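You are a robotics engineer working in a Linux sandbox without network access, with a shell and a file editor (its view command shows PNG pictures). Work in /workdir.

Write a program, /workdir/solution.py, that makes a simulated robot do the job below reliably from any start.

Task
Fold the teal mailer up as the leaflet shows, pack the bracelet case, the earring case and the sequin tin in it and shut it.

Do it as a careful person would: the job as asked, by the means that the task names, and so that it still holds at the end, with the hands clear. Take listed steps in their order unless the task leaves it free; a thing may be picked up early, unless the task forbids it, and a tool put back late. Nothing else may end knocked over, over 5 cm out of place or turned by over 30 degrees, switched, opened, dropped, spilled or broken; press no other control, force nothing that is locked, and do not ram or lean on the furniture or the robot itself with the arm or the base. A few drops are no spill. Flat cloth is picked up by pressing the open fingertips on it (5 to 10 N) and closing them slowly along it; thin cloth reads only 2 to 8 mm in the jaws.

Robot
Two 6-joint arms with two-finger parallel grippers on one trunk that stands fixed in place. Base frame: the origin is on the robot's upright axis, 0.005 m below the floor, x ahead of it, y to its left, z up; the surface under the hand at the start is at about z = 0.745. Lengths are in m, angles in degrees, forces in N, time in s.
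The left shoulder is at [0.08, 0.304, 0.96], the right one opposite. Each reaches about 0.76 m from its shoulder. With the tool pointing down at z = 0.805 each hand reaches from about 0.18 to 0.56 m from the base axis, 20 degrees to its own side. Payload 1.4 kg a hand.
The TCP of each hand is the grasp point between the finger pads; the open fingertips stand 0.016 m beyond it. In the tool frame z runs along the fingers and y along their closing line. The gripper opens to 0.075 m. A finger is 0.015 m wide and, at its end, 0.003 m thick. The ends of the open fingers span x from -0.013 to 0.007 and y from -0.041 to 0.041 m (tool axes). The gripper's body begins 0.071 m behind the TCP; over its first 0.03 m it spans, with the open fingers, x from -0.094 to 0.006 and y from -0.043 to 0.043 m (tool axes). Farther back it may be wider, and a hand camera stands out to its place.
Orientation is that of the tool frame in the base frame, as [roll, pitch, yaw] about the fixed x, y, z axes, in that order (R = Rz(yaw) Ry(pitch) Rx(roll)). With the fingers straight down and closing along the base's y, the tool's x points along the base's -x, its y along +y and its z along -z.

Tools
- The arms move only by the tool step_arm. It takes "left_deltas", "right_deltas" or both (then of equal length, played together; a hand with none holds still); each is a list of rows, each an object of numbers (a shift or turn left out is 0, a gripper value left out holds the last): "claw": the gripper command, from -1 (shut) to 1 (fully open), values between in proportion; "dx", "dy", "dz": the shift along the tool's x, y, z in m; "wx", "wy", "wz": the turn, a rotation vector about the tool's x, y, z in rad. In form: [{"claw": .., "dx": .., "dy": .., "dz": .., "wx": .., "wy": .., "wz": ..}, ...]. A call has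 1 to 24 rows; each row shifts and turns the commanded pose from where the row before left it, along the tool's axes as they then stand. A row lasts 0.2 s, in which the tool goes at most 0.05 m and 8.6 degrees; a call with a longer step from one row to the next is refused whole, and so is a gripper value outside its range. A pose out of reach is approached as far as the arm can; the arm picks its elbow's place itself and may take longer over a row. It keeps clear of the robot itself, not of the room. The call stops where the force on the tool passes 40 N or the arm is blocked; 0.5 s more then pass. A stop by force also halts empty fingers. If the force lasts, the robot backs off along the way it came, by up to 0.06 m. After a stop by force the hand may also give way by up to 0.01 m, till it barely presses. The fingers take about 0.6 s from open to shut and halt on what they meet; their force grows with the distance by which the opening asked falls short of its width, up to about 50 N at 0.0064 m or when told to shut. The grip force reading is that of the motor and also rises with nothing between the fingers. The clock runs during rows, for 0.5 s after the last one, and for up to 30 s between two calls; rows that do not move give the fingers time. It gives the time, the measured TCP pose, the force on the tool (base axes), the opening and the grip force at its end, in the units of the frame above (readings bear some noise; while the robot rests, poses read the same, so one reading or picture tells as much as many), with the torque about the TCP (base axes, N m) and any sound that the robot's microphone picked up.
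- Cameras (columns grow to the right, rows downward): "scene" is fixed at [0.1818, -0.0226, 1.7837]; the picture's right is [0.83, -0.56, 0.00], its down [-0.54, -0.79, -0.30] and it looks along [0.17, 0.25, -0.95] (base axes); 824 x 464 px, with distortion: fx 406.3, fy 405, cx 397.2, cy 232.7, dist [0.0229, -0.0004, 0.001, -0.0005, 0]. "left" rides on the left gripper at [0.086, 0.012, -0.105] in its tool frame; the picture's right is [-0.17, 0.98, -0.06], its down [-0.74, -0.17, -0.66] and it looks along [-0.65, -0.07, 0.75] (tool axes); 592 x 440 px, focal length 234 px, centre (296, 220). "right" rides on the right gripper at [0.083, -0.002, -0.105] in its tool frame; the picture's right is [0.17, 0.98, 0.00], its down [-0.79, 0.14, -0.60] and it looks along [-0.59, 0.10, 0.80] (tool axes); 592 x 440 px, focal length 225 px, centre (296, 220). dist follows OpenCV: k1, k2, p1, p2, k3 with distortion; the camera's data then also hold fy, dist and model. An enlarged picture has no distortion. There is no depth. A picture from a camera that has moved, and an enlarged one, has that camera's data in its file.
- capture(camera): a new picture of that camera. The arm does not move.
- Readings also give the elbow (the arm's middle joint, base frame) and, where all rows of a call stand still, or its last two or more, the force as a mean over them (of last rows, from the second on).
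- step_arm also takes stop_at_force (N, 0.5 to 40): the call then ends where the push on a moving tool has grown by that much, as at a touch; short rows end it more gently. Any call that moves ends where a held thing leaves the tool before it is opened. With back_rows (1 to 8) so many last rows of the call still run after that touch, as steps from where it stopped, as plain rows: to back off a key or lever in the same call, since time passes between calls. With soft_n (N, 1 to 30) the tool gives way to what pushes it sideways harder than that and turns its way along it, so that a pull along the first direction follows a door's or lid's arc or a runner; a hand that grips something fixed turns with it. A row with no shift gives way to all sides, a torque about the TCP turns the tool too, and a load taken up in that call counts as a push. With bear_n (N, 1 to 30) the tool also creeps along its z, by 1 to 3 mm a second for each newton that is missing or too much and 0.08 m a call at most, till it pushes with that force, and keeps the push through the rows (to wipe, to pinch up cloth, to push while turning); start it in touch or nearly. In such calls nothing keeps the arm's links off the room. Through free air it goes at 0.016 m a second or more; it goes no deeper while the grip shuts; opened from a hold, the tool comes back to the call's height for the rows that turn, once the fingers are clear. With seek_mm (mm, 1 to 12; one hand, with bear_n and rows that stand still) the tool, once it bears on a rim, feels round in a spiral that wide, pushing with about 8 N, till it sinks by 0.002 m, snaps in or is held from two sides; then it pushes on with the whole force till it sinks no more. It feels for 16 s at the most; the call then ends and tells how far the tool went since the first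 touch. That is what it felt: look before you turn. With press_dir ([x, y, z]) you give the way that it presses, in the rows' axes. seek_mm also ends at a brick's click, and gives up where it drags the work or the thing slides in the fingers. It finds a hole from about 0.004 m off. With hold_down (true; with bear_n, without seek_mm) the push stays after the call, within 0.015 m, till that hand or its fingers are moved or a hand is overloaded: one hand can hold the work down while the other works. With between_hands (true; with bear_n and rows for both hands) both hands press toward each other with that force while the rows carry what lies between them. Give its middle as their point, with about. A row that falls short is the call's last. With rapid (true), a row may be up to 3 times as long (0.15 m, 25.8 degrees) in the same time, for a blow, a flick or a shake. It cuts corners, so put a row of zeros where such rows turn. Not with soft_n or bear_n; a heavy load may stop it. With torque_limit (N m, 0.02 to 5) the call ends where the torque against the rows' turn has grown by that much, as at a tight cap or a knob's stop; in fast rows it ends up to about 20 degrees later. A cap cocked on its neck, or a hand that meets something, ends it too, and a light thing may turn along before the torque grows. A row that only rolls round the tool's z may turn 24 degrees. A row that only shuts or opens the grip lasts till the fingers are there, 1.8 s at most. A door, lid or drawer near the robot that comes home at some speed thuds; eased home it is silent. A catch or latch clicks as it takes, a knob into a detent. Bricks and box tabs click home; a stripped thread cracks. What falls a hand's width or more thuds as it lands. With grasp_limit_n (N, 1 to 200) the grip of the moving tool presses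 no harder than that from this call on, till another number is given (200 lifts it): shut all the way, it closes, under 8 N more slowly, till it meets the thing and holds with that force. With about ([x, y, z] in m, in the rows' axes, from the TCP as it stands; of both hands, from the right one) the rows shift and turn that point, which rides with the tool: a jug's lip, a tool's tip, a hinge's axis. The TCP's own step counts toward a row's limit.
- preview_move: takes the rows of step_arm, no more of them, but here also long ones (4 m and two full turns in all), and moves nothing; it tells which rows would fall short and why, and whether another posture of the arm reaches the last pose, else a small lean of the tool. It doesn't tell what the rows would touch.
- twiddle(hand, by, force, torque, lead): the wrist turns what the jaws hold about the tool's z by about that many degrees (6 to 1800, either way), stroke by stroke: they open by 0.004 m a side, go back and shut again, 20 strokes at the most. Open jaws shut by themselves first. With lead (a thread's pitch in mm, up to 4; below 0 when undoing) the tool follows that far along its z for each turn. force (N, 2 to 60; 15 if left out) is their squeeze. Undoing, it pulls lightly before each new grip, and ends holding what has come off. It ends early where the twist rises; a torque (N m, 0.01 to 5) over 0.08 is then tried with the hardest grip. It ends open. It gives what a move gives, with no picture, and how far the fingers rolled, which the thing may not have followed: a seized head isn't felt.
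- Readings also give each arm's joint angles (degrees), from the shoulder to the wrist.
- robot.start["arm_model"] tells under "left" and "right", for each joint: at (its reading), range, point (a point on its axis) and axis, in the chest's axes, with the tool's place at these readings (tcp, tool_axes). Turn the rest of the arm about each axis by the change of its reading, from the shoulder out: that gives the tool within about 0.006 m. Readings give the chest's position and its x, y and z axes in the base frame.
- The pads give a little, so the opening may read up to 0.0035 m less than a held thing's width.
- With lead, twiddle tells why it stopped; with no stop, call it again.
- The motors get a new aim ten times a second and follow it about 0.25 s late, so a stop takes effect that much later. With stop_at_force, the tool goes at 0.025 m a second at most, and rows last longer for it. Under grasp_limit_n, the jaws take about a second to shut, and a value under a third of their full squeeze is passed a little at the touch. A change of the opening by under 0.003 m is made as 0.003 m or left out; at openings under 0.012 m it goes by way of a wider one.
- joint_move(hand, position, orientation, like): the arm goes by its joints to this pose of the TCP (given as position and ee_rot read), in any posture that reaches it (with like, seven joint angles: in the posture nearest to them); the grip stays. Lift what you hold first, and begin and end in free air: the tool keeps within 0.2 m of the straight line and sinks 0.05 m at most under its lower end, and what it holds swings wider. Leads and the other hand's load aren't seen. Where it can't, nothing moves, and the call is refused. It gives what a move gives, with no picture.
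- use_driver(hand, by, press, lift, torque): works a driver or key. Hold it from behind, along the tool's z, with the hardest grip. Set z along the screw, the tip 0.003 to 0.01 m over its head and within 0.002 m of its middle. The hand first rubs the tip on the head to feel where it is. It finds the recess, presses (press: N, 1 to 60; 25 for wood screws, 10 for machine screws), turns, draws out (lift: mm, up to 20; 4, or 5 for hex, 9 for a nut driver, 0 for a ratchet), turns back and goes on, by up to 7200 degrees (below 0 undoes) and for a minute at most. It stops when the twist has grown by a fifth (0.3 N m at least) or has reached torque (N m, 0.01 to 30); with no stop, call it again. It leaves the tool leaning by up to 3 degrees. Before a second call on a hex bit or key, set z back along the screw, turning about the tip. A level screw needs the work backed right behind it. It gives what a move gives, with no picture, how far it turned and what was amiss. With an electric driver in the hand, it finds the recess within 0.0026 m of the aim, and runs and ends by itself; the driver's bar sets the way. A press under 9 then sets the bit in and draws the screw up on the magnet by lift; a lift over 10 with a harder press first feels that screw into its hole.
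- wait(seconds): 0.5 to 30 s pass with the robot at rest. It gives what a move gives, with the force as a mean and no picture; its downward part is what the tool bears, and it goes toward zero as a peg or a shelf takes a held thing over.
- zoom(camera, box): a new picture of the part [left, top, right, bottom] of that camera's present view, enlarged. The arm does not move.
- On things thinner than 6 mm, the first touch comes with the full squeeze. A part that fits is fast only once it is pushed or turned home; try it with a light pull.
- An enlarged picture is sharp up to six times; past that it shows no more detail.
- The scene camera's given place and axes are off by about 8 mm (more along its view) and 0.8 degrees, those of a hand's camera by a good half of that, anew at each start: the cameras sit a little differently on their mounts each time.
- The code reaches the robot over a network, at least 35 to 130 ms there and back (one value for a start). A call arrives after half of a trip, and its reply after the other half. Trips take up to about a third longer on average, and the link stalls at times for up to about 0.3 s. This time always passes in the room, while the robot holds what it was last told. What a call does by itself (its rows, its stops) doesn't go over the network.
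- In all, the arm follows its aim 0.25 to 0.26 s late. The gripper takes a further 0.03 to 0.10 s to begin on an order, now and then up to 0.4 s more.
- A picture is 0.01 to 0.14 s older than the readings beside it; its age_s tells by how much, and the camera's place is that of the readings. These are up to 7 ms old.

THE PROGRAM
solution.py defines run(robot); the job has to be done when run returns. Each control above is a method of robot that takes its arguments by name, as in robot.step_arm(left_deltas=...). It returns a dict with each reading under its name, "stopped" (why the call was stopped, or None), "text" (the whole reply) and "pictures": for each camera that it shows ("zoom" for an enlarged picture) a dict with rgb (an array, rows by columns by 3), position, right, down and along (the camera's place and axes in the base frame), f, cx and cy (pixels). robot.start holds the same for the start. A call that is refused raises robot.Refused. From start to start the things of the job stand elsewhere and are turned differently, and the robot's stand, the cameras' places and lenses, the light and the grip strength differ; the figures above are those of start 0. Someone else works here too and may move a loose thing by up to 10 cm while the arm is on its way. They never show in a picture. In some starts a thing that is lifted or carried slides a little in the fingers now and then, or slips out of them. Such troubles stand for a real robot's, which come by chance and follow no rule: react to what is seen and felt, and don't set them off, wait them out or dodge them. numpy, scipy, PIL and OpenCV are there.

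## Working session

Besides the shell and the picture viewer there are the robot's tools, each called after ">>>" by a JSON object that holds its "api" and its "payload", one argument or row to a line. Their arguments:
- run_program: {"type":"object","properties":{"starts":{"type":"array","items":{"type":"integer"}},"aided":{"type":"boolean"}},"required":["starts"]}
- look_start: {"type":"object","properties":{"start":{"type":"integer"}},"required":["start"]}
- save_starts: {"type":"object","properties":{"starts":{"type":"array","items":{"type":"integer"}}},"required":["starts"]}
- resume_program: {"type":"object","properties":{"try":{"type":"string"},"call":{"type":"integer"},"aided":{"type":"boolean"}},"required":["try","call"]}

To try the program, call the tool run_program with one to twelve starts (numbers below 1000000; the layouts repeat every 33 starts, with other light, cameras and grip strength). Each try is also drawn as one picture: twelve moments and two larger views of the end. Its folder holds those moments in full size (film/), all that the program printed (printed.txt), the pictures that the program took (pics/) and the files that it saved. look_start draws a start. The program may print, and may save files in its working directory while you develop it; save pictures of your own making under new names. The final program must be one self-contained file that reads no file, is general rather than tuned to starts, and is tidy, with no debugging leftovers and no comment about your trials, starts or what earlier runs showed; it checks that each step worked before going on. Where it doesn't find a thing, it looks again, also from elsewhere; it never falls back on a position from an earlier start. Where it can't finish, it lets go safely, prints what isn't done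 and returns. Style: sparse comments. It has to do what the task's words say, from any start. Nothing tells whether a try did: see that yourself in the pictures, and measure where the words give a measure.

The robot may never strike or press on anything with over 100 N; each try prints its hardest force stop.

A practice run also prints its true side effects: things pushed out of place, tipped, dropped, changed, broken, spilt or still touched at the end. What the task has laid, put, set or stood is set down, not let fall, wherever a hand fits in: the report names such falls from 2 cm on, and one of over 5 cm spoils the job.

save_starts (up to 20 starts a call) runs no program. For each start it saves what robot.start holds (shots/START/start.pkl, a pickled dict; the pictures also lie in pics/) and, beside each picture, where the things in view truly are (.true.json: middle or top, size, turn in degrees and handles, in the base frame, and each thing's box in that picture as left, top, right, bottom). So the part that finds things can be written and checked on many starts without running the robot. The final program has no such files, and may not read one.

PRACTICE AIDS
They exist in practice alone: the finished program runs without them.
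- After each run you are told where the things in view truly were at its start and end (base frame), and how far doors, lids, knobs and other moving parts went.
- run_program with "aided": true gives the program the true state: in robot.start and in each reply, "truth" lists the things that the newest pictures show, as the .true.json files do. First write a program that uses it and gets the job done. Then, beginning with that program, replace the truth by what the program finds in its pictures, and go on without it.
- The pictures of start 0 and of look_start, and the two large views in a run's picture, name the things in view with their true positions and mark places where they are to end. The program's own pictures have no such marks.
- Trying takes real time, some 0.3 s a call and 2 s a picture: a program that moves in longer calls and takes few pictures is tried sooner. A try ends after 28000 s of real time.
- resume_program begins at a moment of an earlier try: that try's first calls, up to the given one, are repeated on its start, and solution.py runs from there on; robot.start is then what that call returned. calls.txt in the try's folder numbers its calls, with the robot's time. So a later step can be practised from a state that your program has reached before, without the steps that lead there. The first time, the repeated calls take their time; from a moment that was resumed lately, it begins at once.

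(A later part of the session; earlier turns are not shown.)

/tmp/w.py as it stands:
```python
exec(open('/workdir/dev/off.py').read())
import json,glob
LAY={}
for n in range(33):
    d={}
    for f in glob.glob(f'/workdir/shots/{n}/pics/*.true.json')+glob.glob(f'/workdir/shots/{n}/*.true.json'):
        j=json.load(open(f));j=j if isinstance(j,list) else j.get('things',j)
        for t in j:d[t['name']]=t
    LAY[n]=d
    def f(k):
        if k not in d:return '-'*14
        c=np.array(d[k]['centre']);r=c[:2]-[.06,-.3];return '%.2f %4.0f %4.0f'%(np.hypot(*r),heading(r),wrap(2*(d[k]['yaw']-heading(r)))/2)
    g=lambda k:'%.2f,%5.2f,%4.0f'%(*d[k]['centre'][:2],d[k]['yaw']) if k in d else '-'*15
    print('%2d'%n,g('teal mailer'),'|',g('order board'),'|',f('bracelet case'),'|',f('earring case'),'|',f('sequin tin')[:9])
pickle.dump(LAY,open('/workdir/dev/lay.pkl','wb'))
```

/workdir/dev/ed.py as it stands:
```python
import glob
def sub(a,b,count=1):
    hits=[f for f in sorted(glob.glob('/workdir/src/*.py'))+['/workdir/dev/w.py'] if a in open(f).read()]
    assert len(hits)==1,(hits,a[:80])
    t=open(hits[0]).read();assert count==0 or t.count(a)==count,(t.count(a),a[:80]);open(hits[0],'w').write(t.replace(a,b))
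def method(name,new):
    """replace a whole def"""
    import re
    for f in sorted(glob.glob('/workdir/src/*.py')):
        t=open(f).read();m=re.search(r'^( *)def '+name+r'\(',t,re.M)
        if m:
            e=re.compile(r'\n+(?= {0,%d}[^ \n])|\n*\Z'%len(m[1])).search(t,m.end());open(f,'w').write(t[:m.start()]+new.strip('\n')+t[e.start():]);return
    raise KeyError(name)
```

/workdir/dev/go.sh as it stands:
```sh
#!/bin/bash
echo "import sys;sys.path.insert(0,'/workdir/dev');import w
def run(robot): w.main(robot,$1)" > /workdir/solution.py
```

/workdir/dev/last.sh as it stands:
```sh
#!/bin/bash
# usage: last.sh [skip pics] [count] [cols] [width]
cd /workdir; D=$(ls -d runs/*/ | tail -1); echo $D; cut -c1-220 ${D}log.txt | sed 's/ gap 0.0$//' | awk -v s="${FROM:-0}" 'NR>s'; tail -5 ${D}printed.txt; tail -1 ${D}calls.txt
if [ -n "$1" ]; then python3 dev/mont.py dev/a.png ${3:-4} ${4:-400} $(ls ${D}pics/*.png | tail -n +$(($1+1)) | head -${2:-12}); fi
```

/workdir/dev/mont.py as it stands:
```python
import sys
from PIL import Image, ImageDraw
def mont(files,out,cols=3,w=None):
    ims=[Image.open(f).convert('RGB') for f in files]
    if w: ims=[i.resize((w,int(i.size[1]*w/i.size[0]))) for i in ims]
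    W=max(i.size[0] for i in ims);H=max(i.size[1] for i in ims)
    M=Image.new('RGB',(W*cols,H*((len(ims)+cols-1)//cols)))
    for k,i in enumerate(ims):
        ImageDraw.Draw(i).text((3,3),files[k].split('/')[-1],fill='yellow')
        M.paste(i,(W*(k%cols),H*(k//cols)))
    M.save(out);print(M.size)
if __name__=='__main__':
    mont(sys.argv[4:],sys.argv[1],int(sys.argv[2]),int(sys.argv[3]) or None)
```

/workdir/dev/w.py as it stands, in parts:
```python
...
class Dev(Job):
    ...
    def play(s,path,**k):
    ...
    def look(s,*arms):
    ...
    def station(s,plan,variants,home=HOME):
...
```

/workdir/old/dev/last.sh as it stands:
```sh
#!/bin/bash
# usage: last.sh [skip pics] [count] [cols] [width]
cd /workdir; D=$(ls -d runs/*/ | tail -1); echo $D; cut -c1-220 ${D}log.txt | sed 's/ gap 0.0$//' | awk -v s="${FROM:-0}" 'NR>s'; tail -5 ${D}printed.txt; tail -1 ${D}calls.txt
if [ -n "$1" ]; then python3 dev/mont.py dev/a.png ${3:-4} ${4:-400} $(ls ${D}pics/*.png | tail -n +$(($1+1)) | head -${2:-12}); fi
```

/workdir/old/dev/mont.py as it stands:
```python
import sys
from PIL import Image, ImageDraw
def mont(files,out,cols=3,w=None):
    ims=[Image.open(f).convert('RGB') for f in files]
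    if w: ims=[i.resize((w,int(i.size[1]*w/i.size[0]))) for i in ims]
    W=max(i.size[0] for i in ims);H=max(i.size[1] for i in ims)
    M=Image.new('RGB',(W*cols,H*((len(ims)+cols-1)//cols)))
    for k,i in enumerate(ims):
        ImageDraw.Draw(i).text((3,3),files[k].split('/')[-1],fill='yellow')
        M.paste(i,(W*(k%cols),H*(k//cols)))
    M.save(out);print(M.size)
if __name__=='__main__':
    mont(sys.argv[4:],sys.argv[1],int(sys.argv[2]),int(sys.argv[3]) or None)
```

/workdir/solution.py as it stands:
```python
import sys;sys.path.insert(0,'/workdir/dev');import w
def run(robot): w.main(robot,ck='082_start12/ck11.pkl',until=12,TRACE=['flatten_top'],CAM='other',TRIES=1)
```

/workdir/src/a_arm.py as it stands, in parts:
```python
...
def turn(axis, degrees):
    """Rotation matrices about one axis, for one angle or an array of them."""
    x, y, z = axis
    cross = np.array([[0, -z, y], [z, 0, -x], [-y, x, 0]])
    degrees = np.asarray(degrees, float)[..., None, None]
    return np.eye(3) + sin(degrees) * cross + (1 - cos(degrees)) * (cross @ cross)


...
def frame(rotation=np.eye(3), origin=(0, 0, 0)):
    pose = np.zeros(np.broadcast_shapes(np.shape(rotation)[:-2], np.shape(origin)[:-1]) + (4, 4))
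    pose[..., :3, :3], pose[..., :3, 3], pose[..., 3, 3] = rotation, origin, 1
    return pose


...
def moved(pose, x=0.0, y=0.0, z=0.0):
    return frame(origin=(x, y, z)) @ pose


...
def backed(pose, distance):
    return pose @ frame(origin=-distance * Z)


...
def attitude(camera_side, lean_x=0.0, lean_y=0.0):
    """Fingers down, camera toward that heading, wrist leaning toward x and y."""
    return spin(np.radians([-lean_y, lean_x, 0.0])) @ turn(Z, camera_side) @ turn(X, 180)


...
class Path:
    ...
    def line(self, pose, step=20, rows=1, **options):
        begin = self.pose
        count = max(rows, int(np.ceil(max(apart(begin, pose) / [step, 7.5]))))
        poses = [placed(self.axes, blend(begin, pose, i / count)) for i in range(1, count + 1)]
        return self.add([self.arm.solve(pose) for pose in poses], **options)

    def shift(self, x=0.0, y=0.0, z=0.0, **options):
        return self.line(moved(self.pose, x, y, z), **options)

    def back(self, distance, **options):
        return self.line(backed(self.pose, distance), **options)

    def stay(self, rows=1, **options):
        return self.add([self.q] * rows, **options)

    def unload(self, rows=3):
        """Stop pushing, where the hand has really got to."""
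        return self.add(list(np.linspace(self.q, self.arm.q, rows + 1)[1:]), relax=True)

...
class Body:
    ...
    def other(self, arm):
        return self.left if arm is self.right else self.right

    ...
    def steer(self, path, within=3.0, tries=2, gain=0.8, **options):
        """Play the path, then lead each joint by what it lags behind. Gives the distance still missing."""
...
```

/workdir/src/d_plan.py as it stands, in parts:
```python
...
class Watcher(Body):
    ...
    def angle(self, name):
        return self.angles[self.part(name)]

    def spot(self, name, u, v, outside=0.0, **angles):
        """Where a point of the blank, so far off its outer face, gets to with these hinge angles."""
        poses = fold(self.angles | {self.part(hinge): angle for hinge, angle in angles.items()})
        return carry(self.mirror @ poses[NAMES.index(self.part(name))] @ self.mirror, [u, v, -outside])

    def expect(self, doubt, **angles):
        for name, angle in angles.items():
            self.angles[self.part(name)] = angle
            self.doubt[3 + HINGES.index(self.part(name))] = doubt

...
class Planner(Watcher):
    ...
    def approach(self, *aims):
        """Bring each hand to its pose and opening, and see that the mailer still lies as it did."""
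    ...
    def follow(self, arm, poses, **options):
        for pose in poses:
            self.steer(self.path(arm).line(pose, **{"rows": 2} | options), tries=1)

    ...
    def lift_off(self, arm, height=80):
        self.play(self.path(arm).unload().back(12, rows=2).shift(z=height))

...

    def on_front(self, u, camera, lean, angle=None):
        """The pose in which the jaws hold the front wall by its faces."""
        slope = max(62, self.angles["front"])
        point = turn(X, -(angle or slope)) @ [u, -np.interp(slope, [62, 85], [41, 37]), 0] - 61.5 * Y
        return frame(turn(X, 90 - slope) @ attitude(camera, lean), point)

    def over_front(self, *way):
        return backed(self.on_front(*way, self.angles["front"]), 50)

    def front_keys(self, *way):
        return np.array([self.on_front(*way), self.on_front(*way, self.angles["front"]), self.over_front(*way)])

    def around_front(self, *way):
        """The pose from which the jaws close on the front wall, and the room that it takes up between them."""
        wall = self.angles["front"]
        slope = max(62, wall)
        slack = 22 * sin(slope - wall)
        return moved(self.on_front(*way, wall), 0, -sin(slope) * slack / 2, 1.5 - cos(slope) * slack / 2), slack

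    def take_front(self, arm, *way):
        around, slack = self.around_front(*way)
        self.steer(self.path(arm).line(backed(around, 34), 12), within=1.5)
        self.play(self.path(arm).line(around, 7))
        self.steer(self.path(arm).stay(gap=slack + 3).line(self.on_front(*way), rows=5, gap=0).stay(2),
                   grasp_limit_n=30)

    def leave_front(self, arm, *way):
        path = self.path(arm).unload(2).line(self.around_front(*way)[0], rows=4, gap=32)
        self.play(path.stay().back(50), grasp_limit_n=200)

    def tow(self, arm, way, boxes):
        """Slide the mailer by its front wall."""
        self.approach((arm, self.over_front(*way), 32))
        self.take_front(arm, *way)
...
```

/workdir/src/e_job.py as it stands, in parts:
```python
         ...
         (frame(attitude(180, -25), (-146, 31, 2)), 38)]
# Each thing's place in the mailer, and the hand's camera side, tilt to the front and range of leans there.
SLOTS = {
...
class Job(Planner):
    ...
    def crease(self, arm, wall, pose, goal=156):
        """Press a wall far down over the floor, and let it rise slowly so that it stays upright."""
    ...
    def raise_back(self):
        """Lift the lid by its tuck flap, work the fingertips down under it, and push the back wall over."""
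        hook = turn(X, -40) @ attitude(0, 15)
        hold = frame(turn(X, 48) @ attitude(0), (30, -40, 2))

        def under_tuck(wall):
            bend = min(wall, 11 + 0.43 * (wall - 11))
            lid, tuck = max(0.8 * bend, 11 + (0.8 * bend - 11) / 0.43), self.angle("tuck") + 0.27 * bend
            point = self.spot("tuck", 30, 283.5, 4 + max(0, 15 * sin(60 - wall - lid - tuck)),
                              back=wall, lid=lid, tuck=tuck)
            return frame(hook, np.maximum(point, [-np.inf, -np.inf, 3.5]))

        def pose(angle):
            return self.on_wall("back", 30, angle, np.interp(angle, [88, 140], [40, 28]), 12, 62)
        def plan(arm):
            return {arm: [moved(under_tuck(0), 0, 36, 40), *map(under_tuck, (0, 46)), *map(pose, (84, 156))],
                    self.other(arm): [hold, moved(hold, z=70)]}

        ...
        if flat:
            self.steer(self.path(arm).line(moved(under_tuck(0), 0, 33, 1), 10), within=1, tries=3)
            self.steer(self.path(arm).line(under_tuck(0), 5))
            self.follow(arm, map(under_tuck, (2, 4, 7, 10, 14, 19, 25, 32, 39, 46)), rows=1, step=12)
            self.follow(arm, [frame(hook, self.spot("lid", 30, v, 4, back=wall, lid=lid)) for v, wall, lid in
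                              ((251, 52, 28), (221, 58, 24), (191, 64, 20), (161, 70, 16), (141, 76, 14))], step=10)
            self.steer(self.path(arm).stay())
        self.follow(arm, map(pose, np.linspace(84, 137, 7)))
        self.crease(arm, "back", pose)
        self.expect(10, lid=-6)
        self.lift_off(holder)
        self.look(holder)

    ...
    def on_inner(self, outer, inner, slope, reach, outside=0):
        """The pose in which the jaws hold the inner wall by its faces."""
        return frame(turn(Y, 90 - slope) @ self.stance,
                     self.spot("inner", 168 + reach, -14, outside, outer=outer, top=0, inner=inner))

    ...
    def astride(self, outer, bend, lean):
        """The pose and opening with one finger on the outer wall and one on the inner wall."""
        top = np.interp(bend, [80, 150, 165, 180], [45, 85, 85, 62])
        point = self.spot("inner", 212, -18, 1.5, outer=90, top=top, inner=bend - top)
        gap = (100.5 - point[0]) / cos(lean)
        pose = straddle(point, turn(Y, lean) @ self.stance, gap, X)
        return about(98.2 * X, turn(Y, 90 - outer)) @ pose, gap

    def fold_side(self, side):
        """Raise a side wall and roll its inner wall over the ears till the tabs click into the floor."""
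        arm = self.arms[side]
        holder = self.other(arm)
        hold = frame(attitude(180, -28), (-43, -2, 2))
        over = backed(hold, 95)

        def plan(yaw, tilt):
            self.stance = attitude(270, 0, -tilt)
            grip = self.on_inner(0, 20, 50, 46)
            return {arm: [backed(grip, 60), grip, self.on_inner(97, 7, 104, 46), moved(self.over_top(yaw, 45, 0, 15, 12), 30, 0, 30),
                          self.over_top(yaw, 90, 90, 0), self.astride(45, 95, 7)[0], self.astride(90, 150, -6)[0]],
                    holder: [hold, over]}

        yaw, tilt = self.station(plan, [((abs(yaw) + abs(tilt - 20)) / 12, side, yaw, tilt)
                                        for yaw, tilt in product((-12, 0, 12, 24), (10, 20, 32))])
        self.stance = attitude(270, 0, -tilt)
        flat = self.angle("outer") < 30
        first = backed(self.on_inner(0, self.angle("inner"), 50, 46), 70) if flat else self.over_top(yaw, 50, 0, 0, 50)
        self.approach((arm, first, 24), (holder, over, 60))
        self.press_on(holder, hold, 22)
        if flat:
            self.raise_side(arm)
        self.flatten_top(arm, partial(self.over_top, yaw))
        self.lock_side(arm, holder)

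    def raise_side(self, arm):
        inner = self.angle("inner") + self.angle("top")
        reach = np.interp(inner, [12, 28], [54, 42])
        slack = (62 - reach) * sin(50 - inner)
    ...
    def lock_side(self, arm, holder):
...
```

```bash
cd /workdir && bash dev/last.sh 12 12
```

```text
runs/083_start12/
[11] lock the right wall #326 t=0 real=0
  station 44 right [24, 32] -> 4 (['left', [-45, 180, 0]], [383, 137, -65])
  #330 408,112,742 y-92 B=77 F=85 L=-11 Lbe=80 Lfe=82 Li=17 Rbe=83 Rfe=84 |404,0.62 e1,-1,0
  #340 394,138,742 y-66 B=76 F=83 L=-11 Lbe=80 Lfe=82 Li=17 Rbe=83 Rfe=84 |445,0.62 e1,-2,-0
  station 1 right [0, 20]
  #346 394,138,742 y-66 B=76 F=83 Lbe=80 Lfe=82 Li=17 Ri=18 |857,0.70 e-1,-2,0
  #362 394,138,742 y-66 B=76 F=83 Lbe=80 Lfe=82 Rbe=83 Rfe=84 Ri=15 Ro=42 |477,0.62 e-1,-2,0
    ~364 flatten_top r [172  -6  51] lag [2 0 3] g24 394,138,742 y-66 B=76 F=83 Lbe=80 Lfe=82 Rbe=83 Rfe=84 Ri=15 Ro=42
    ~366 flatten_top r [170  -7  47] lag [ 0 -1 -1] g24 394,138,742 y-66 B=76 F=83 Lbe=80 Lfe=82 Rbe=83 Rfe=84 Ri=15 Ro=42
    ~368 flatten_top r [147  -6  63] lag [ 1  0 -5] g24 394,138,742 y-66 B=76 F=83 Lbe=80 Lfe=82 Rbe=83 Rfe=84 Ri=16 Ro=55
    ~370 flatten_top r [131  -5  75] lag [ 1  1 -2] g24 394,138,742 y-66 B=76 F=82 Lbe=80 Lfe=82 Rbe=83 Rfe=85 Ri=17 Ro=66 Rt=1
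    ~372 flatten_top r [115  -6  82] lag [ 2  0 -1] g24 394,138,742 y-66 B=76 F=82 Lbe=80 Lfe=82 Rbe=86 Rfe=87 Ri=19 Ro=77 Rt=2
    ~374 flatten_top r [95 -7 85] lag [1 0 2] g24 394,138,742 y-66 B=76 F=82 Lbe=80 Lfe=82 Rbe=89 Rfe=89 Ri=21 Ro=88 Rt=3
    ~376 flatten_top r [87 -7 82] lag [0 0 2] g24 394,138,742 y-66 B=76 F=82 Lbe=80 Lfe=82 Rbe=90 Rfe=90 Ri=26 Ro=90 Rt=6
    ~378 flatten_top r [83 -7 79] lag [ 0 -1  4] g24 394,138,742 y-66 B=76 F=82 Lbe=80 Lfe=82 Rbe=92 Rfe=93 Ri=32 Ro=91 Rt=9
    ~380 flatten_top r [75 -7 72] lag [-5 -1 -2] g24 394,138,742 y-66 B=76 F=82 Lbe=80 Lfe=82 Rbe=102 Rfe=117 Ri=39 Ro=93 Rt=36
    ~382 flatten_top r [ 62 -16  64] lag [-17  -9  -8] g24 394,138,742 y-66 B=76 F=82 Lbe=80 Lfe=82 Rbe=100 Rfe=97 Ri=35 Ro=91 Rt=59
    ~384 flatten_top r [ 63 -13  59] lag [-15  -7  -9] g24 394,138,742 y-66 B=76 F=82 Lbe=80 Lfe=82 Rbe=100 Rfe=97 Ri=34 Ro=91 Rt=60
    ~387 flatten_top r [ 64 -10  57] lag [-14  -3 -11] g24 394,138,742 y-66 B=79 F=82 Lbe=80 Lfe=82 Rbe=100 Rfe=97 Ri=27 Ro=91 Rt=67
    ~389 flatten_top r [153 -10 101] lag [-1  0 -6] g24 394,138,742 y-66 B=79 F=82 Lbe=80 Lfe=82 Rbe=83 Rfe=84 Ri=20 Ro=51 Rt=38
  #392 394,138,742 y-66 B=79 F=82 Lbe=80 Lfe=82 Rbe=83 Rfe=84 Ri=20 Ro=51 Rt=38 |542,0.62 e1,-2,0 Rt+10 Ri+23
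  #412 392,147,742 y-66 B=83 F=83 L=-11 Lfe=81 Rbe=83 Rfe=84 Ri=72 Ro=52 Rt=38 T=17 |561,0.57 e0,1,1 Rt-4
STOPPED at 11 lock the right wall
412 681.8 s zoom
(1600, 891)
```

View /workdir/dev/a.png

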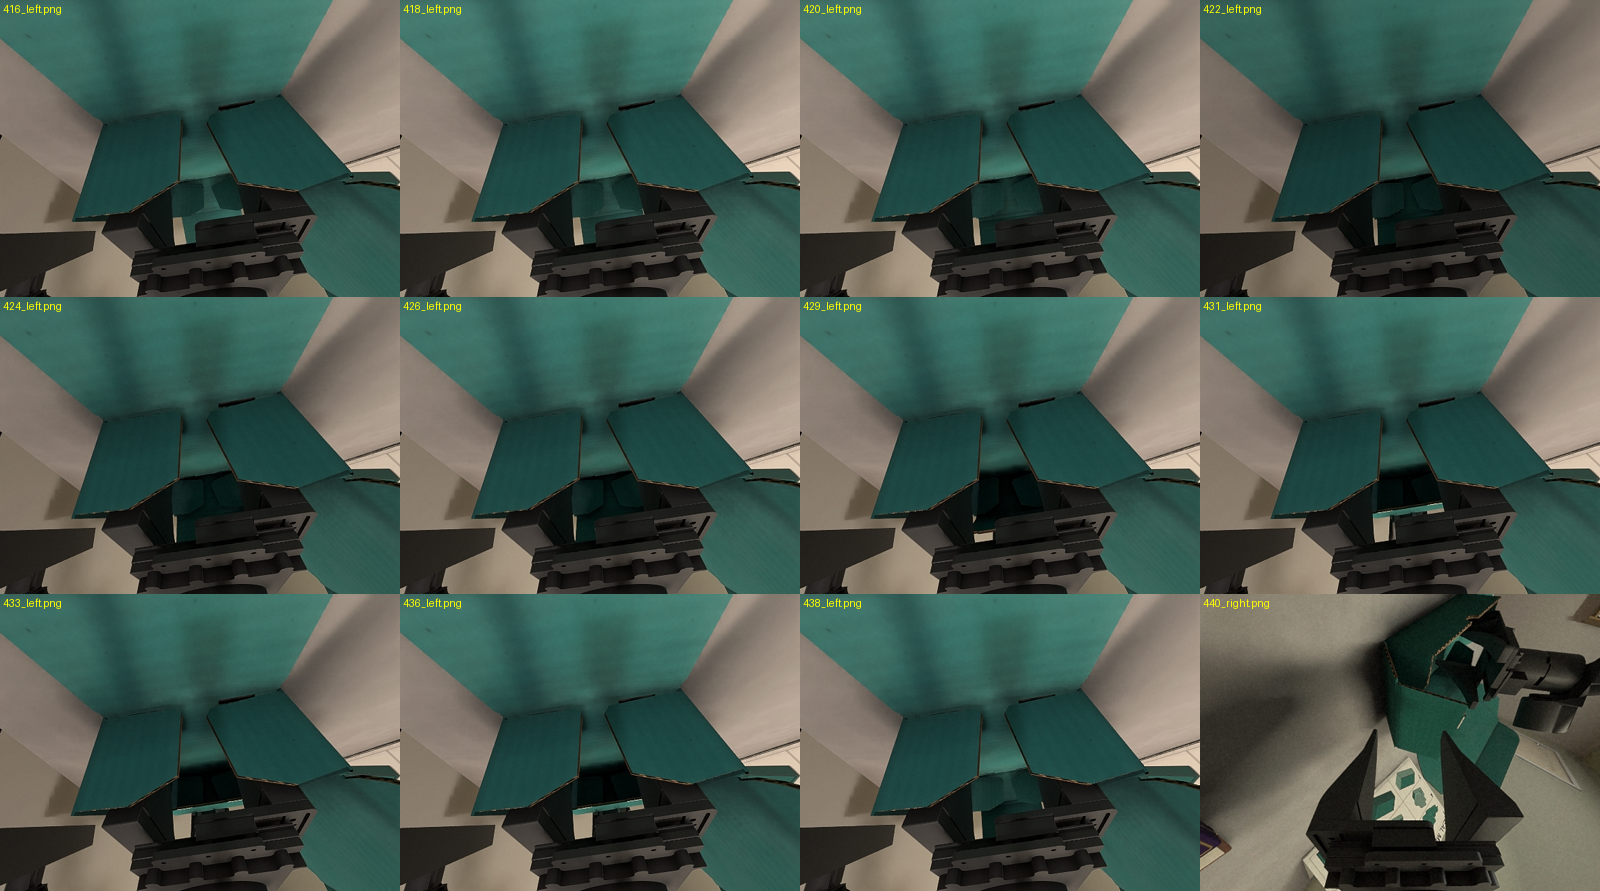

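```bash
cd /workdir && cp -r src old/src_083 && python3 - <<'E'
import sys;sys.path.insert(0,'dev')
from ed import *
method('on_front','''
    def on_front(self, u, camera, lean, angle=None):
        """The pose in which the jaws hold the front wall by its faces."""
        slope, reach = (62, 41) if self.angles["front"] < 62 else (90, 37)
        point = turn(X, -(angle or slope)) @ [u, -reach, 0] - 61.5 * Y
        return frame(turn(X, 90 - slope) @ attitude(camera, lean), point)
''')
sub("        slope = max(62, wall)\n","        slope = 62 if wall < 62 else 90\n")
method('fold_side','''
    def fold_side(self, side):
        """Raise a side wall and roll its inner wall over the ears till the tabs click into the floor."""
        arm = self.arms[side]
        holder = self.other(arm)

        def plan(way, tilt):
            self.stance = attitude(270, 0, -tilt)
            grip = self.on_inner(0, 20, 50, 46)
            return {arm: [backed(grip, 60), grip, self.on_inner(97, 7, 104, 46), self.on_top(20, 100),
                          self.astride(45, 95, 7)[0], self.astride(90, 150, -6)[0]],
                    holder: self.front_keys(*way)}

        way, tilt = self.station(plan, [(abs(tilt - 20) / 12, side, way, tilt)
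                                        for way, tilt in product(FRONT_HOLDS, (10, 20, 32))])
        self.stance = attitude(270, 0, -tilt)
        flat = self.angle("outer") < 30
        first = backed(self.on_inner(0, self.angle("inner"), 50, 46) if flat else self.astride(45, 95, 7)[0], 70)
        self.approach((arm, first, 24), (holder, self.over_front(*way), 32))
        self.take_front(holder, *way)
        self.play(self.path(holder).stay(3, force=-16 * Z))
        if flat:
            self.raise_side(arm)
            self.crease_top(arm)
        self.lock_side(arm, holder)

    def on_top(self, outer, top, reach=3.5):
        return frame(turn(Y, 90 - outer - top) @ self.stance, self.spot("top", 161.2 + reach, -14, outer=outer, top=top))
''')
sub('''        path = self.path(arm)
        for outer in (85, 70, 55, 45):
            path.line(self.on_inner(outer, 15, outer + 15, reach), relax=True)
        self.play(path.stay(2, gap=24).back(35).shift(35, 0, 10), grasp_limit_n=200)
        self.expect(10, outer=45, inner=12)
''','''        self.play(self.path(arm).line(self.on_inner(88, 0, 88, reach), rows=3).stay(2, gap=12), grasp_limit_n=200)
''')
method('flatten_top','''
    def crease_top(self, arm):
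        """Clamp the inner wall together with the narrow top, so that only the top's outer crease can bend."""
        self.steer(self.path(arm).line(self.on_top(88, 0, 12), 8), within=2)
        self.steer(self.path(arm).line(self.on_top(88, 0), 4), within=1, tries=3)
        self.play(self.path(arm).stay(3, gap=0))
        self.follow(arm, [self.on_top(*angles) for angles in np.linspace((88, 0), (20, 100), 7)[1:]])
        path = self.path(arm)
        for angles in np.linspace((20, 100), (50, 55), 5)[1:]:
            path.line(self.on_top(*angles), rows=2, relax=True)
        self.play(path.stay(2, gap=24).line(self.on_top(50, 55, 90)).shift(40))
        self.expect(10, outer=45, top=55, inner=10)
''')
sub("# Each thing's place in the mailer","FRONT_HOLDS = [(-52, 180, -18), (-52, 180, -30)]\n# Each thing's place in the mailer")
E
dev/go.sh "ck='082_start12/ck11.pkl',until=12,TRACE=['crease_top','lock_side'],CAM='own',TRIES=1"
```

```text
(no output)
```

>>> {"api": "resume_program", "payload": {
  "try": "082_start12",
  "call": 326,
  "aided": true
}}

```text
start 12: the program ran to its end; ended at 618 s after 46 calls; force stops 0; side effects: mailer front is still touched; mailer right inner is still touched; picture: runs/084_start12/film.png
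truly, at the start (base frame, m): teal mailer middle [0.4, 0.095, 0.742], turned -98.0 degrees; bracelet case middle [0.498, -0.207, 0.758], turned 96.0 degrees; teal mailer inside top [0.404, 0.094, 0.744], turned -98.0 degrees; earring case middle [0.388, -0.193, 0.758], turned 134.0 degrees; sequin tin middle [0.317, -0.218, 0.758], turned -92.0 degrees; teal mailer front wall middle [0.308, 0.107, 0.742], turned to 0.0 degrees (shut 90.0, open 0.0); teal mailer left front ear middle [0.326, 0.228, 0.742], turned to -0.0 degrees (shut 90.0, open 0.0); teal mailer right front ear middle [0.293, -0.014, 0.742], turned to -0.0 degrees (shut 90.0, open 0.0); teal mailer left outer wall middle [0.418, 0.223, 0.742], turned to 0.0 degrees (shut 90.0, open 0.0); teal mailer right outer wall middle [0.383, -0.034, 0.742], turned to 0.0 degrees (shut 90.0, open 0.0); teal mailer back wall middle [0.492, 0.082, 0.742], turned to -0.0 degrees (shut 90.0, open 0.0); teal mailer left wall top middle [0.422, 0.258, 0.742], turned to 0.0 degrees (shut 90.0, open 0.0); teal mailer right wall top middle [0.378, -0.069, 0.742], turned to 0.0 degrees (shut 90.0, open 0.0); teal mailer right inner wall middle [0.373, -0.103, 0.742], turned to 0.0 degrees (shut 90.0, open 0.0); order board middle [0.418, -0.208, 0.745], turned -89.0 degrees; teal mailer left inner wall middle [0.427, 0.292, 0.742], turned to 0.0 degrees (shut 90.0, open 0.0)
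truly, at the end (base frame, m): teal mailer middle [0.41, 0.125, 0.742], turned -78.0 degrees; bracelet case middle [0.498, -0.207, 0.758], turned 96.0 degrees; teal mailer inside top [0.414, 0.126, 0.744], turned -78.0 degrees; earring case middle [0.388, -0.193, 0.758], turned 134.0 degrees; sequin tin middle [0.317, -0.218, 0.758], turned -92.0 degrees; teal mailer right inner wall middle [0.434, 0.011, 0.799], turned to 93.9 degrees (shut 90.0, open 0.0); teal mailer left front ear middle [0.355, 0.215, 0.773], turned to 81.5 degrees (shut 90.0, open 0.0); teal mailer right front ear middle [0.396, 0.023, 0.773], turned to 85.0 degrees (shut 90.0, open 0.0); teal mailer front wall middle [0.349, 0.112, 0.773], turned to 88.8 degrees (shut 90.0, open 0.0); teal mailer right wall top middle [0.439, -0.018, 0.788], turned to 28.6 degrees (shut 90.0, open 0.0); teal mailer right outer wall middle [0.435, 0.006, 0.764], turned to 42.9 degrees (shut 90.0, open 0.0); teal mailer right back ear middle [0.47, 0.05, 0.777], turned to 110.3 degrees (shut 90.0, open 0.0); teal mailer left outer wall middle [0.383, 0.252, 0.742], turned to 0.5 degrees (shut 90.0, open 0.0); teal mailer left back ear middle [0.431, 0.231, 0.778], turned to 80.3 degrees (shut 90.0, open 0.0); teal mailer left wall top middle [0.376, 0.286, 0.743], turned to 0.4 degrees (shut 90.0, open 0.0); teal mailer right lid wing middle [0.531, 0.037, 0.859], turned to 0.1 degrees (shut 90.0, open 0.0)
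truly, parts that move: teal mailer front wall turns from 90 (shut) to 0 (open) degrees: 0 at the start, 0 to 91.5 on the way, 88.8 at the end; teal mailer left front ear turns from 90 (shut) to 0 (open) degrees: -0 at the start, -0 to 81.5 on the way, 81.5 at the end; teal mailer right front ear turns from 90 (shut) to 0 (open) degrees: -0 at the start, -0 to 90 on the way, 85 at the end; teal mailer left outer wall turns from 90 (shut) to 0 (open) degrees: 0 at the start, 0 to 0.5 on the way, 0.5 at the end; teal mailer right outer wall turns from 90 (shut) to 0 (open) degrees: 0 at the start, 0 to 90.4 on the way, 42.9 at the end; teal mailer back wall turns from 90 (shut) to 0 (open) degrees: -0 at the start, -0 to 77.1 on the way, 76.4 at the end; teal mailer left wall top turns from 90 (shut) to 0 (open) degrees: 0 at the start, 0 to 0.4 on the way, 0.4 at the end; teal mailer right wall top turns from 90 (shut) to 0 (open) degrees: 0 at the start, 0 to 30.9 on the way, 28.6 at the end
```

```bash
cd /workdir && bash dev/last.sh | sed 's/ L[bf]e=[0-9]*//g'
```

```text
runs/084_start12/
[11] lock the right wall #326 t=0 real=0
  station 38 right [20] -> 4 (['left', [-45, 180, 0]], [392, 125, -77])
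  #330 408,112,742 y-92 B=77 F=85 L=-11 Li=17 Rbe=83 Rfe=84 |397,0.62 e0,-1,0
  #340 405,128,742 y-78 B=77 F=88 L=-11 Li=17 Rbe=83 Rfe=84 |401,0.62 e-0,-1,0
  station 1 right [20]
  #346 405,128,742 y-78 F=88 Li=17 Ri=18 |824,0.70 e-2,-3,-0
    ~367 crease_top r [ 80 -21 106] lag [-15   0  31] g14 410,125,742 y-78 F=89 Rbe=85 Rfe=88 Ri=38 Ro=76 Rt=10
    ~369 crease_top r [113 -22  69] lag [18 -1 -6] g13 410,125,742 y-78 F=89 Rbe=83 Rfe=84 Ri=78 Ro=29 Rt=31
  #370 !! stopped in row 3 (right hand): the held thing left the tool; the commanded pose is now the measured one
FAIL Slipped('stopped in row 3 (right hand): the held thing left the tool; the commanded pose is now the measured one') play:373<play:13<steer:379<crease_top:321<fold_side:298<attempt:83
STOPPED at 11 lock the right wall
372 618.5 s joint_move
```

```bash
cd /workdir && D=runs/084_start12; python3 dev/mont.py dev/a.png 2 592 $(ls $D/pics/*.png | tail -2); tail -6 $D/joints.txt | cut -c1-220
```

```text
(1184, 440)
[362, "right", "raise_side", [43.81, 38.73, 75.76, 48.97, 102.2, 33.1], [43.9, 38.4, 76.6, 48.9, 102.9, 33.3], [1.0, 1.0, -1.0, 1.0, 1.0, 1.0], [0.0, 0.0, 0.0, 0.64, -0.6, -0.38, 1.28, -0.78, 0.29], [1.99, 2.53, -4.9, 4.
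[363, "right", "raise_side", [47.6, 45.22, 64.29, 57.84, 107.73, 35.72], [47.5, 45.7, 63.7, 59.2, 108.2, 36.0], [1.0, 1.0, -1.0, 1.0, 1.0, 1.0], [0.0, 0.0, 0.0, 0.57, -0.34, -1.05, 1.33, -1.33, 0.14], [1.85, 3.47, -6.12,
[364, "right", "raise_side", [51.04, 54.19, 48.97, 68.68, 112.79, 38.52], [50.6, 53.5, 50.5, 69.0, 113.4, 38.5], [1.0, 1.0, -1.0, 1.0, 1.0, 1.0], [0.0, 0.0, 0.0, 0.65, -0.73, -0.58, 0.24, -1.71, -0.09], [1.68, 4.89, -8.4
[365, "right", "raise_side", [43.57, 37.7, 77.06, 46.46, 98.47, 34.01], [44.2, 37.6, 75.7, 46.6, 96.6, 33.6], [-1.0, -1.0, 1.0, -1.0, -1.0, -1.0], [0.0, 0.0, 0.0, 1.0, -0.18, -1.81, -0.01, -2.2, -0.07], [0.0, 0.0, 0.0, 0
[366, "right", "crease_top", [43.73, 40.75, 82.33, 38.15, 98.52, 34.17], [44.5, 38.2, 79.8, 40.9, 96.5, 33.8], [0.38, 1.0, 1.0, -1.0, -0.57, 0.33], [0.0, 0.0, 0.0, 1.0, -0.18, -1.81, -0.01, -2.2, -0.07], [0.03, 0.6, 0.74
[368, "right", "crease_top", [43.73, 40.75, 82.33, 38.15, 98.52, 34.17], [43.0, 41.5, 82.2, 40.0, 101.0, 32.9], [0.38, 1.0, 1.0, -1.0, -0.57, 0.33], [0.0, 0.0, 0.0, 0.39, 1.87, 0.22, -2.21, -0.58, 0.22], [0.0, 0.0, 0.0, 
```

View /workdir/dev/a.png

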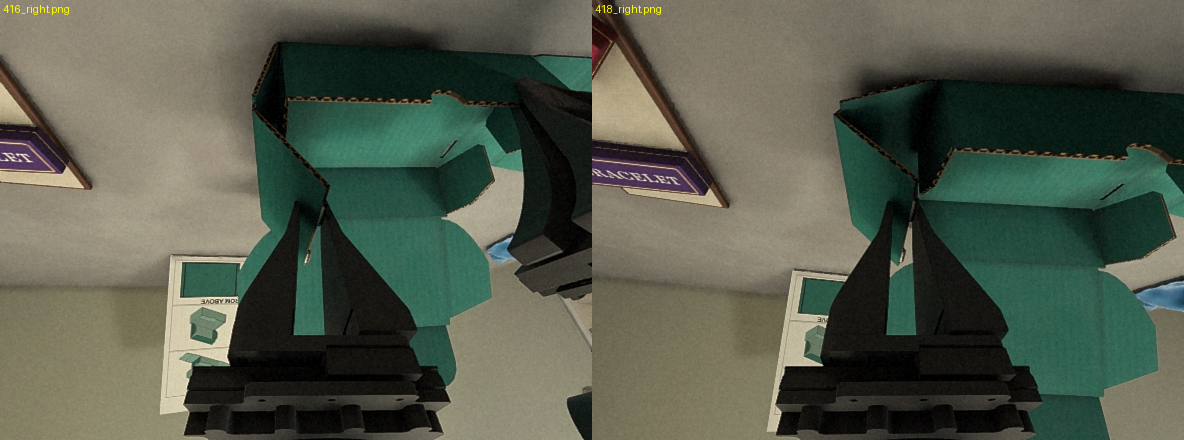

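```bash
cd /workdir && python3 - <<'E'
import sys;sys.path.insert(0,'dev')
from ed import *
sub('''        self.play(self.path(arm).line(self.on_inner(88, 0, 88, reach), rows=3).stay(2, gap=12), grasp_limit_n=200)
''','''        path = self.path(arm)
        for outer in (85, 70, 55, 45):
            path.line(self.on_inner(outer, 15, outer + 15, reach), relax=True)
        self.play(path.stay(2, gap=28), grasp_limit_n=200)
        self.expect(10, outer=43, inner=15)
        self.look(arm)
''')
method('crease_top','''
    def crease_top(self, arm):
        """Clamp the inner wall together with the narrow top, so that only the top's outer crease can bend."""
        begin = self.angle("outer"), 10
        self.steer(self.path(arm).line(self.on_top(*begin, 12), 8), within=2)
        self.steer(self.path(arm).line(self.on_top(*begin), 4), within=1, tries=3)
        self.play(self.path(arm).stay(4, gap=0))
        self.follow(arm, [self.on_top(*angles) for angles in np.linspace(begin, (20, 100), 7)[1:]])
        path = self.path(arm)
        for angles in np.linspace((20, 100), (50, 55), 5)[1:]:
            path.line(self.on_top(*angles), rows=2, relax=True)
        self.play(path.stay(2, gap=24).line(self.on_top(50, 55, 90)).shift(40))
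        self.expect(10, outer=45, top=55, inner=10)
''')
E
dev/go.sh "ck='082_start12/ck11.pkl',until=12,TRACE=['crease_top','lock_side'],CAM='own',TRIES=1"
```

```text
(no output)
```

>>> {"api": "resume_program", "payload": {
  "try": "082_start12",
  "call": 326,
  "aided": true
}}

```text
start 12: the program ran to its end; ended at 672 s after 102 calls; force stops 0; side effects: none; picture: runs/085_start12/film.png
truly, at the start (base frame, m): teal mailer middle [0.4, 0.095, 0.742], turned -98.0 degrees; bracelet case middle [0.498, -0.207, 0.758], turned 96.0 degrees; teal mailer inside top [0.404, 0.094, 0.744], turned -98.0 degrees; earring case middle [0.388, -0.193, 0.758], turned 134.0 degrees; sequin tin middle [0.317, -0.218, 0.758], turned -92.0 degrees; teal mailer front wall middle [0.308, 0.107, 0.742], turned to 0.0 degrees (shut 90.0, open 0.0); teal mailer left front ear middle [0.326, 0.228, 0.742], turned to -0.0 degrees (shut 90.0, open 0.0); teal mailer right front ear middle [0.293, -0.014, 0.742], turned to -0.0 degrees (shut 90.0, open 0.0); teal mailer left outer wall middle [0.418, 0.223, 0.742], turned to 0.0 degrees (shut 90.0, open 0.0); teal mailer right outer wall middle [0.383, -0.034, 0.742], turned to 0.0 degrees (shut 90.0, open 0.0); teal mailer back wall middle [0.492, 0.082, 0.742], turned to -0.0 degrees (shut 90.0, open 0.0); teal mailer left wall top middle [0.422, 0.258, 0.742], turned to 0.0 degrees (shut 90.0, open 0.0); teal mailer right wall top middle [0.378, -0.069, 0.742], turned to 0.0 degrees (shut 90.0, open 0.0); teal mailer right inner wall middle [0.373, -0.103, 0.742], turned to 0.0 degrees (shut 90.0, open 0.0); order board middle [0.418, -0.208, 0.745], turned -89.0 degrees; teal mailer left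 inner wall middle [0.427, 0.292, 0.742], turned to 0.0 degrees (shut 90.0, open 0.0)
truly, at the end (base frame, m): teal mailer middle [0.406, 0.133, 0.742], turned -77.0 degrees; bracelet case middle [0.498, -0.207, 0.758], turned 96.0 degrees; teal mailer inside top [0.409, 0.134, 0.744], turned -77.0 degrees; earring case middle [0.388, -0.193, 0.758], turned 134.0 degrees; sequin tin middle [0.317, -0.218, 0.758], turned -92.0 degrees; teal mailer right inner wall middle [0.43, 0.03, 0.806], turned to 70.6 degrees (shut 90.0, open 0.0); teal mailer right wall top middle [0.437, 0.0, 0.795], turned to 44.0 degrees (shut 90.0, open 0.0); teal mailer right front ear middle [0.393, 0.031, 0.774], turned to 85.0 degrees (shut 90.0, open 0.0); teal mailer right outer wall middle [0.433, 0.019, 0.767], turned to 51.8 degrees (shut 90.0, open 0.0); teal mailer right back ear middle [0.465, 0.046, 0.775], turned to 82.9 degrees (shut 90.0, open 0.0); teal mailer right lid wing middle [0.516, 0.046, 0.863], turned to 0.1 degrees (shut 90.0, open 0.0); teal mailer front wall middle [0.344, 0.119, 0.773], turned to 87.4 degrees (shut 90.0, open 0.0); teal mailer lid middle [0.491, 0.153, 0.862], turned to -11.3 degrees (shut 90.0, open 0.0); teal mailer back wall middle [0.469, 0.148, 0.774], turned to 83.3 degrees (shut 90.0, open 0.0); teal mailer tuck flap middle [0.509, 0.158, 0.946], turned to 16.6 degrees (shut 90.0, open 0.0); teal mailer left front ear middle [0.348, 0.222, 0.774], turned to 81.1 degrees (shut 90.0, open 0.0)
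truly, parts that move: teal mailer front wall turns from 90 (shut) to 0 (open) degrees: 0 at the start, 0 to 90.6 on the way, 87.4 at the end; teal mailer left front ear turns from 90 (shut) to 0 (open) degrees: -0 at the start, -0 to 81.5 on the way, 81.1 at the end; teal mailer right front ear turns from 90 (shut) to 0 (open) degrees: -0 at the start, -0 to 90 on the way, 85 at the end; teal mailer left outer wall turns from 90 (shut) to 0 (open) degrees: 0 at the start, 0 to 0.3 on the way, 0.2 at the end; teal mailer right outer wall turns from 90 (shut) to 0 (open) degrees: 0 at the start, 0 to 90.4 on the way, 51.8 at the end; teal mailer back wall turns from 90 (shut) to 0 (open) degrees: -0 at the start, -0 to 83.4 on the way, 83.3 at the end; teal mailer left wall top turns from 90 (shut) to 0 (open) degrees: 0 at the start, 0 to 0.4 on the way, 0.4 at the end; teal mailer right wall top turns from 90 (shut) to 0 (open) degrees: 0 at the start, 0 to 88 on the way, 44 at the end
```

```bash
cd /workdir && FROM=6 bash dev/last.sh | sed 's/ L[bf]e=[0-9]*//g'
```

```text
runs/085_start12/
  #366 410,124,742 y-78 F=89 Rbe=83 Rfe=85 Ri=17 Ro=43 |589,0.61 e1,-1,-0
    ~368 crease_top r [152 -17  50] lag [ 0 -1 -2] g28 410,124,742 y-78 F=89 Rbe=83 Rfe=85 Ri=17 Ro=43
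    ~370 crease_top r [153 -16  50] lag [ 1 -1 -2] g28 410,124,742 y-78 F=89 Rbe=83 Rfe=85 Ri=17 Ro=43
    ~372 crease_top r [148 -18  45] lag [ 0 -3  0] g28 410,124,742 y-78 F=89 Rbe=83 Rfe=85 Ri=17 Ro=43
    ~374 crease_top r [147 -14  46] lag [-1  1  1] g28 410,124,742 y-78 F=89 Rbe=83 Rfe=85 Ri=17 Ro=43
    ~376 crease_top r [147 -15  44] lag [ 0  0 -1] g28 410,124,742 y-78 F=89 Rbe=83 Rfe=85 Ri=17 Ro=43
    ~378 crease_top r [148 -15  44] lag [ 1  0 -1] g2 410,124,742 y-78 F=89 Rbe=83 Rfe=85 Ri=10 Ro=42 Rt=1
    ~380 crease_top r [146 -12  48] lag [-4  3  6] g2 410,124,742 y-78 F=89 Rbe=83 Rfe=86 Ri=10 Ro=47 Rt=7
    ~382 crease_top r [146 -11  48] lag [-5  4  9] g2 410,124,742 y-78 F=89 Rbe=83 Rfe=85 Ri=12 Ro=46 Rt=16
    ~384 crease_top r [152 -12  40] lag [-1  3  3] g2 410,124,743 y-78 F=89 Rbe=83 Rfe=84 Ri=13 Ro=34 Rt=40
    ~386 crease_top r [154 -13  34] lag [-1  3  2] g2 410,124,742 y-78 F=89 Rbe=83 Rfe=84 Ri=13 Ro=28 Rt=58
    ~388 crease_top r [155 -12  30] lag [0 3 1] g2 410,124,742 y-78 F=89 Rbe=83 Rfe=84 Ri=13 Ro=23 Rt=74
    ~390 crease_top r [156 -13  26] lag [0 3 2] g2 410,124,742 y-78 B=75 F=89 Rbe=83 Rfe=84 Ri=13 Ro=20 Rt=88
    ~392 crease_top r [157 -15 133] lag [ 1  1 -2] g24 410,124,742 y-78 F=89 Rbe=83 Rfe=85 Ri=14 Ro=43 Rt=44
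  #395 410,124,742 y-78 B=75 F=89 Rbe=83 Rfe=85 Ri=14 Ro=43 Rt=44 |514,0.60 e1,-2,0 Ro-4 Rt+13 Ri-8
    ~397 lock_side r [152 -26  65] lag [1 1 0] g58 410,124,742 y-78 B=75 F=89 Rbe=83 Rfe=85 Ri=16 Ro=43 Rt=44
    ~399 lock_side r [132 -19  57] lag [-2  0  2] g58 410,124,742 y-78 F=89 Rbe=83 Rfe=86 Ri=21 Ro=52 Rt=52
    ~401 lock_side r [122 -19  64] lag [0 0 0] g52 410,124,742 y-78 F=89 Rbe=83 Rfe=87 Ri=24 Ro=58 Rt=57
    ~403 lock_side r [106 -19  68] lag [1 0 1] g52 410,124,742 y-78 F=89 Rbe=83 Rfe=88 Ri=24 Ro=70 Rt=57
    ~405 lock_side r [ 90 -19  70] lag [0 1 4] g52 410,124,742 y-78 F=89 Rbe=86 Rfe=88 Ri=24 Ro=77 Rt=60
    ~407 lock_side r [ 76 -19  62] lag [1 0 2] g55 410,124,742 y-78 B=75 F=89 Rbe=96 Rfe=89 Ri=28 Ro=87 Rt=63
    ~409 lock_side r [ 89 -15  45] lag [-8  4 23] g24 410,124,742 y-78 B=77 F=89 Rbe=89 Rfe=90 Ri=110 Ro=89 Rt=32
    ~411 lock_side l [-52 -67 107] lag [ 2 -1  2] g35 411,126,742 y-77 B=78 F=89 Rbe=89 Rfe=90 Ri=113 Ro=89 Rt=36
    ~414 lock_side r [ 93 -15  45] lag [ 0  1 -3] g14 405,120,744 y-77 t1 B=81 F=88 L=-11 Rbe=90 Rfe=90 Ri=113 Ro=90 Rt=55
    ~416 lock_side r [ 95 -16  45] lag [ 1 -1 -3] g8 404,121,746 y-77 t1 B=82 F=88 L=-11 Rbe=90 Rfe=90 Ri=122 Ro=90 Rt=58
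    ~418 lock_side r [ 94 -20  38] lag [-6 -2 -9] g9 406,127,742 y-77 B=82 F=88 L=-11 Rbe=90 Rfe=90 Ri=120 Ro=90 Rt=60
    ~420 lock_side r [ 95 -19  39] lag [-10   0  -8] g10 407,132,742 y-78 B=83 F=88 L=-11 Rbe=90 Rfe=90 Ri=115 Ro=90 Rt=64
    ~422 lock_side r [ 95 -19  38] lag [-17   1  -9] g13 407,139,742 y-78 B=83 F=88 L=-11 Rbe=90 Rfe=90 Ri=109 Ro=90 Rt=71
    ~424 lock_side r [ 96 -18  39] lag [-18   0  -8] g15 407,141,742 y-79 B=83 F=88 L=-11 Rbe=90 Rfe=90 Ri=103 Ro=90 Rt=77
    ~426 lock_side r [101 -19  94] lag [-1  0 -1] g40 406,133,742 y-77 B=83 F=87 L=-11 Rbe=83 Rfe=85 Ri=71 Ro=52 Rt=44 T=17
  #428 406,133,742 y-77 B=83 F=87 L=-11 Rbe=83 Rfe=85 Ri=71 Ro=52 Rt=44 T=17 |562,0.65 e-1,1,0 Rt+4 Ri-4
STOPPED at 11 lock the right wall
428 672.2 s zoom
```

```bash
cd /workdir
python3 - <<'E'
import sys;sys.path.insert(0,'dev')
from ed import *
sub('''        self.crease(arm, "back", pose)
        self.expect(10, lid=-6)
        self.lift_off(holder)
        self.look(holder)''','''        self.play(self.path(holder).unload().back(8, rows=2).line(away))
        self.crease(arm, "back", pose)
        self.expect(10, lid=4)
        self.look(holder)''')
sub('''(30, -40, 2))
''','''(30, -40, 2))
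        away = moved(hold, 0, -150, 30)
''')
sub("[hold, moved(hold, z=70)]}","[hold, moved(hold, z=70), away]}")
sub("(20, 100)","(10, 106)",3)
sub("reach=3.5","reach=2.5")
E
dev/go.sh "ck='082_start12/ck05.pkl',until=13,TRACE=['lock_side'],CAM='own',TRIES=1"
```

```text
(no output)
```

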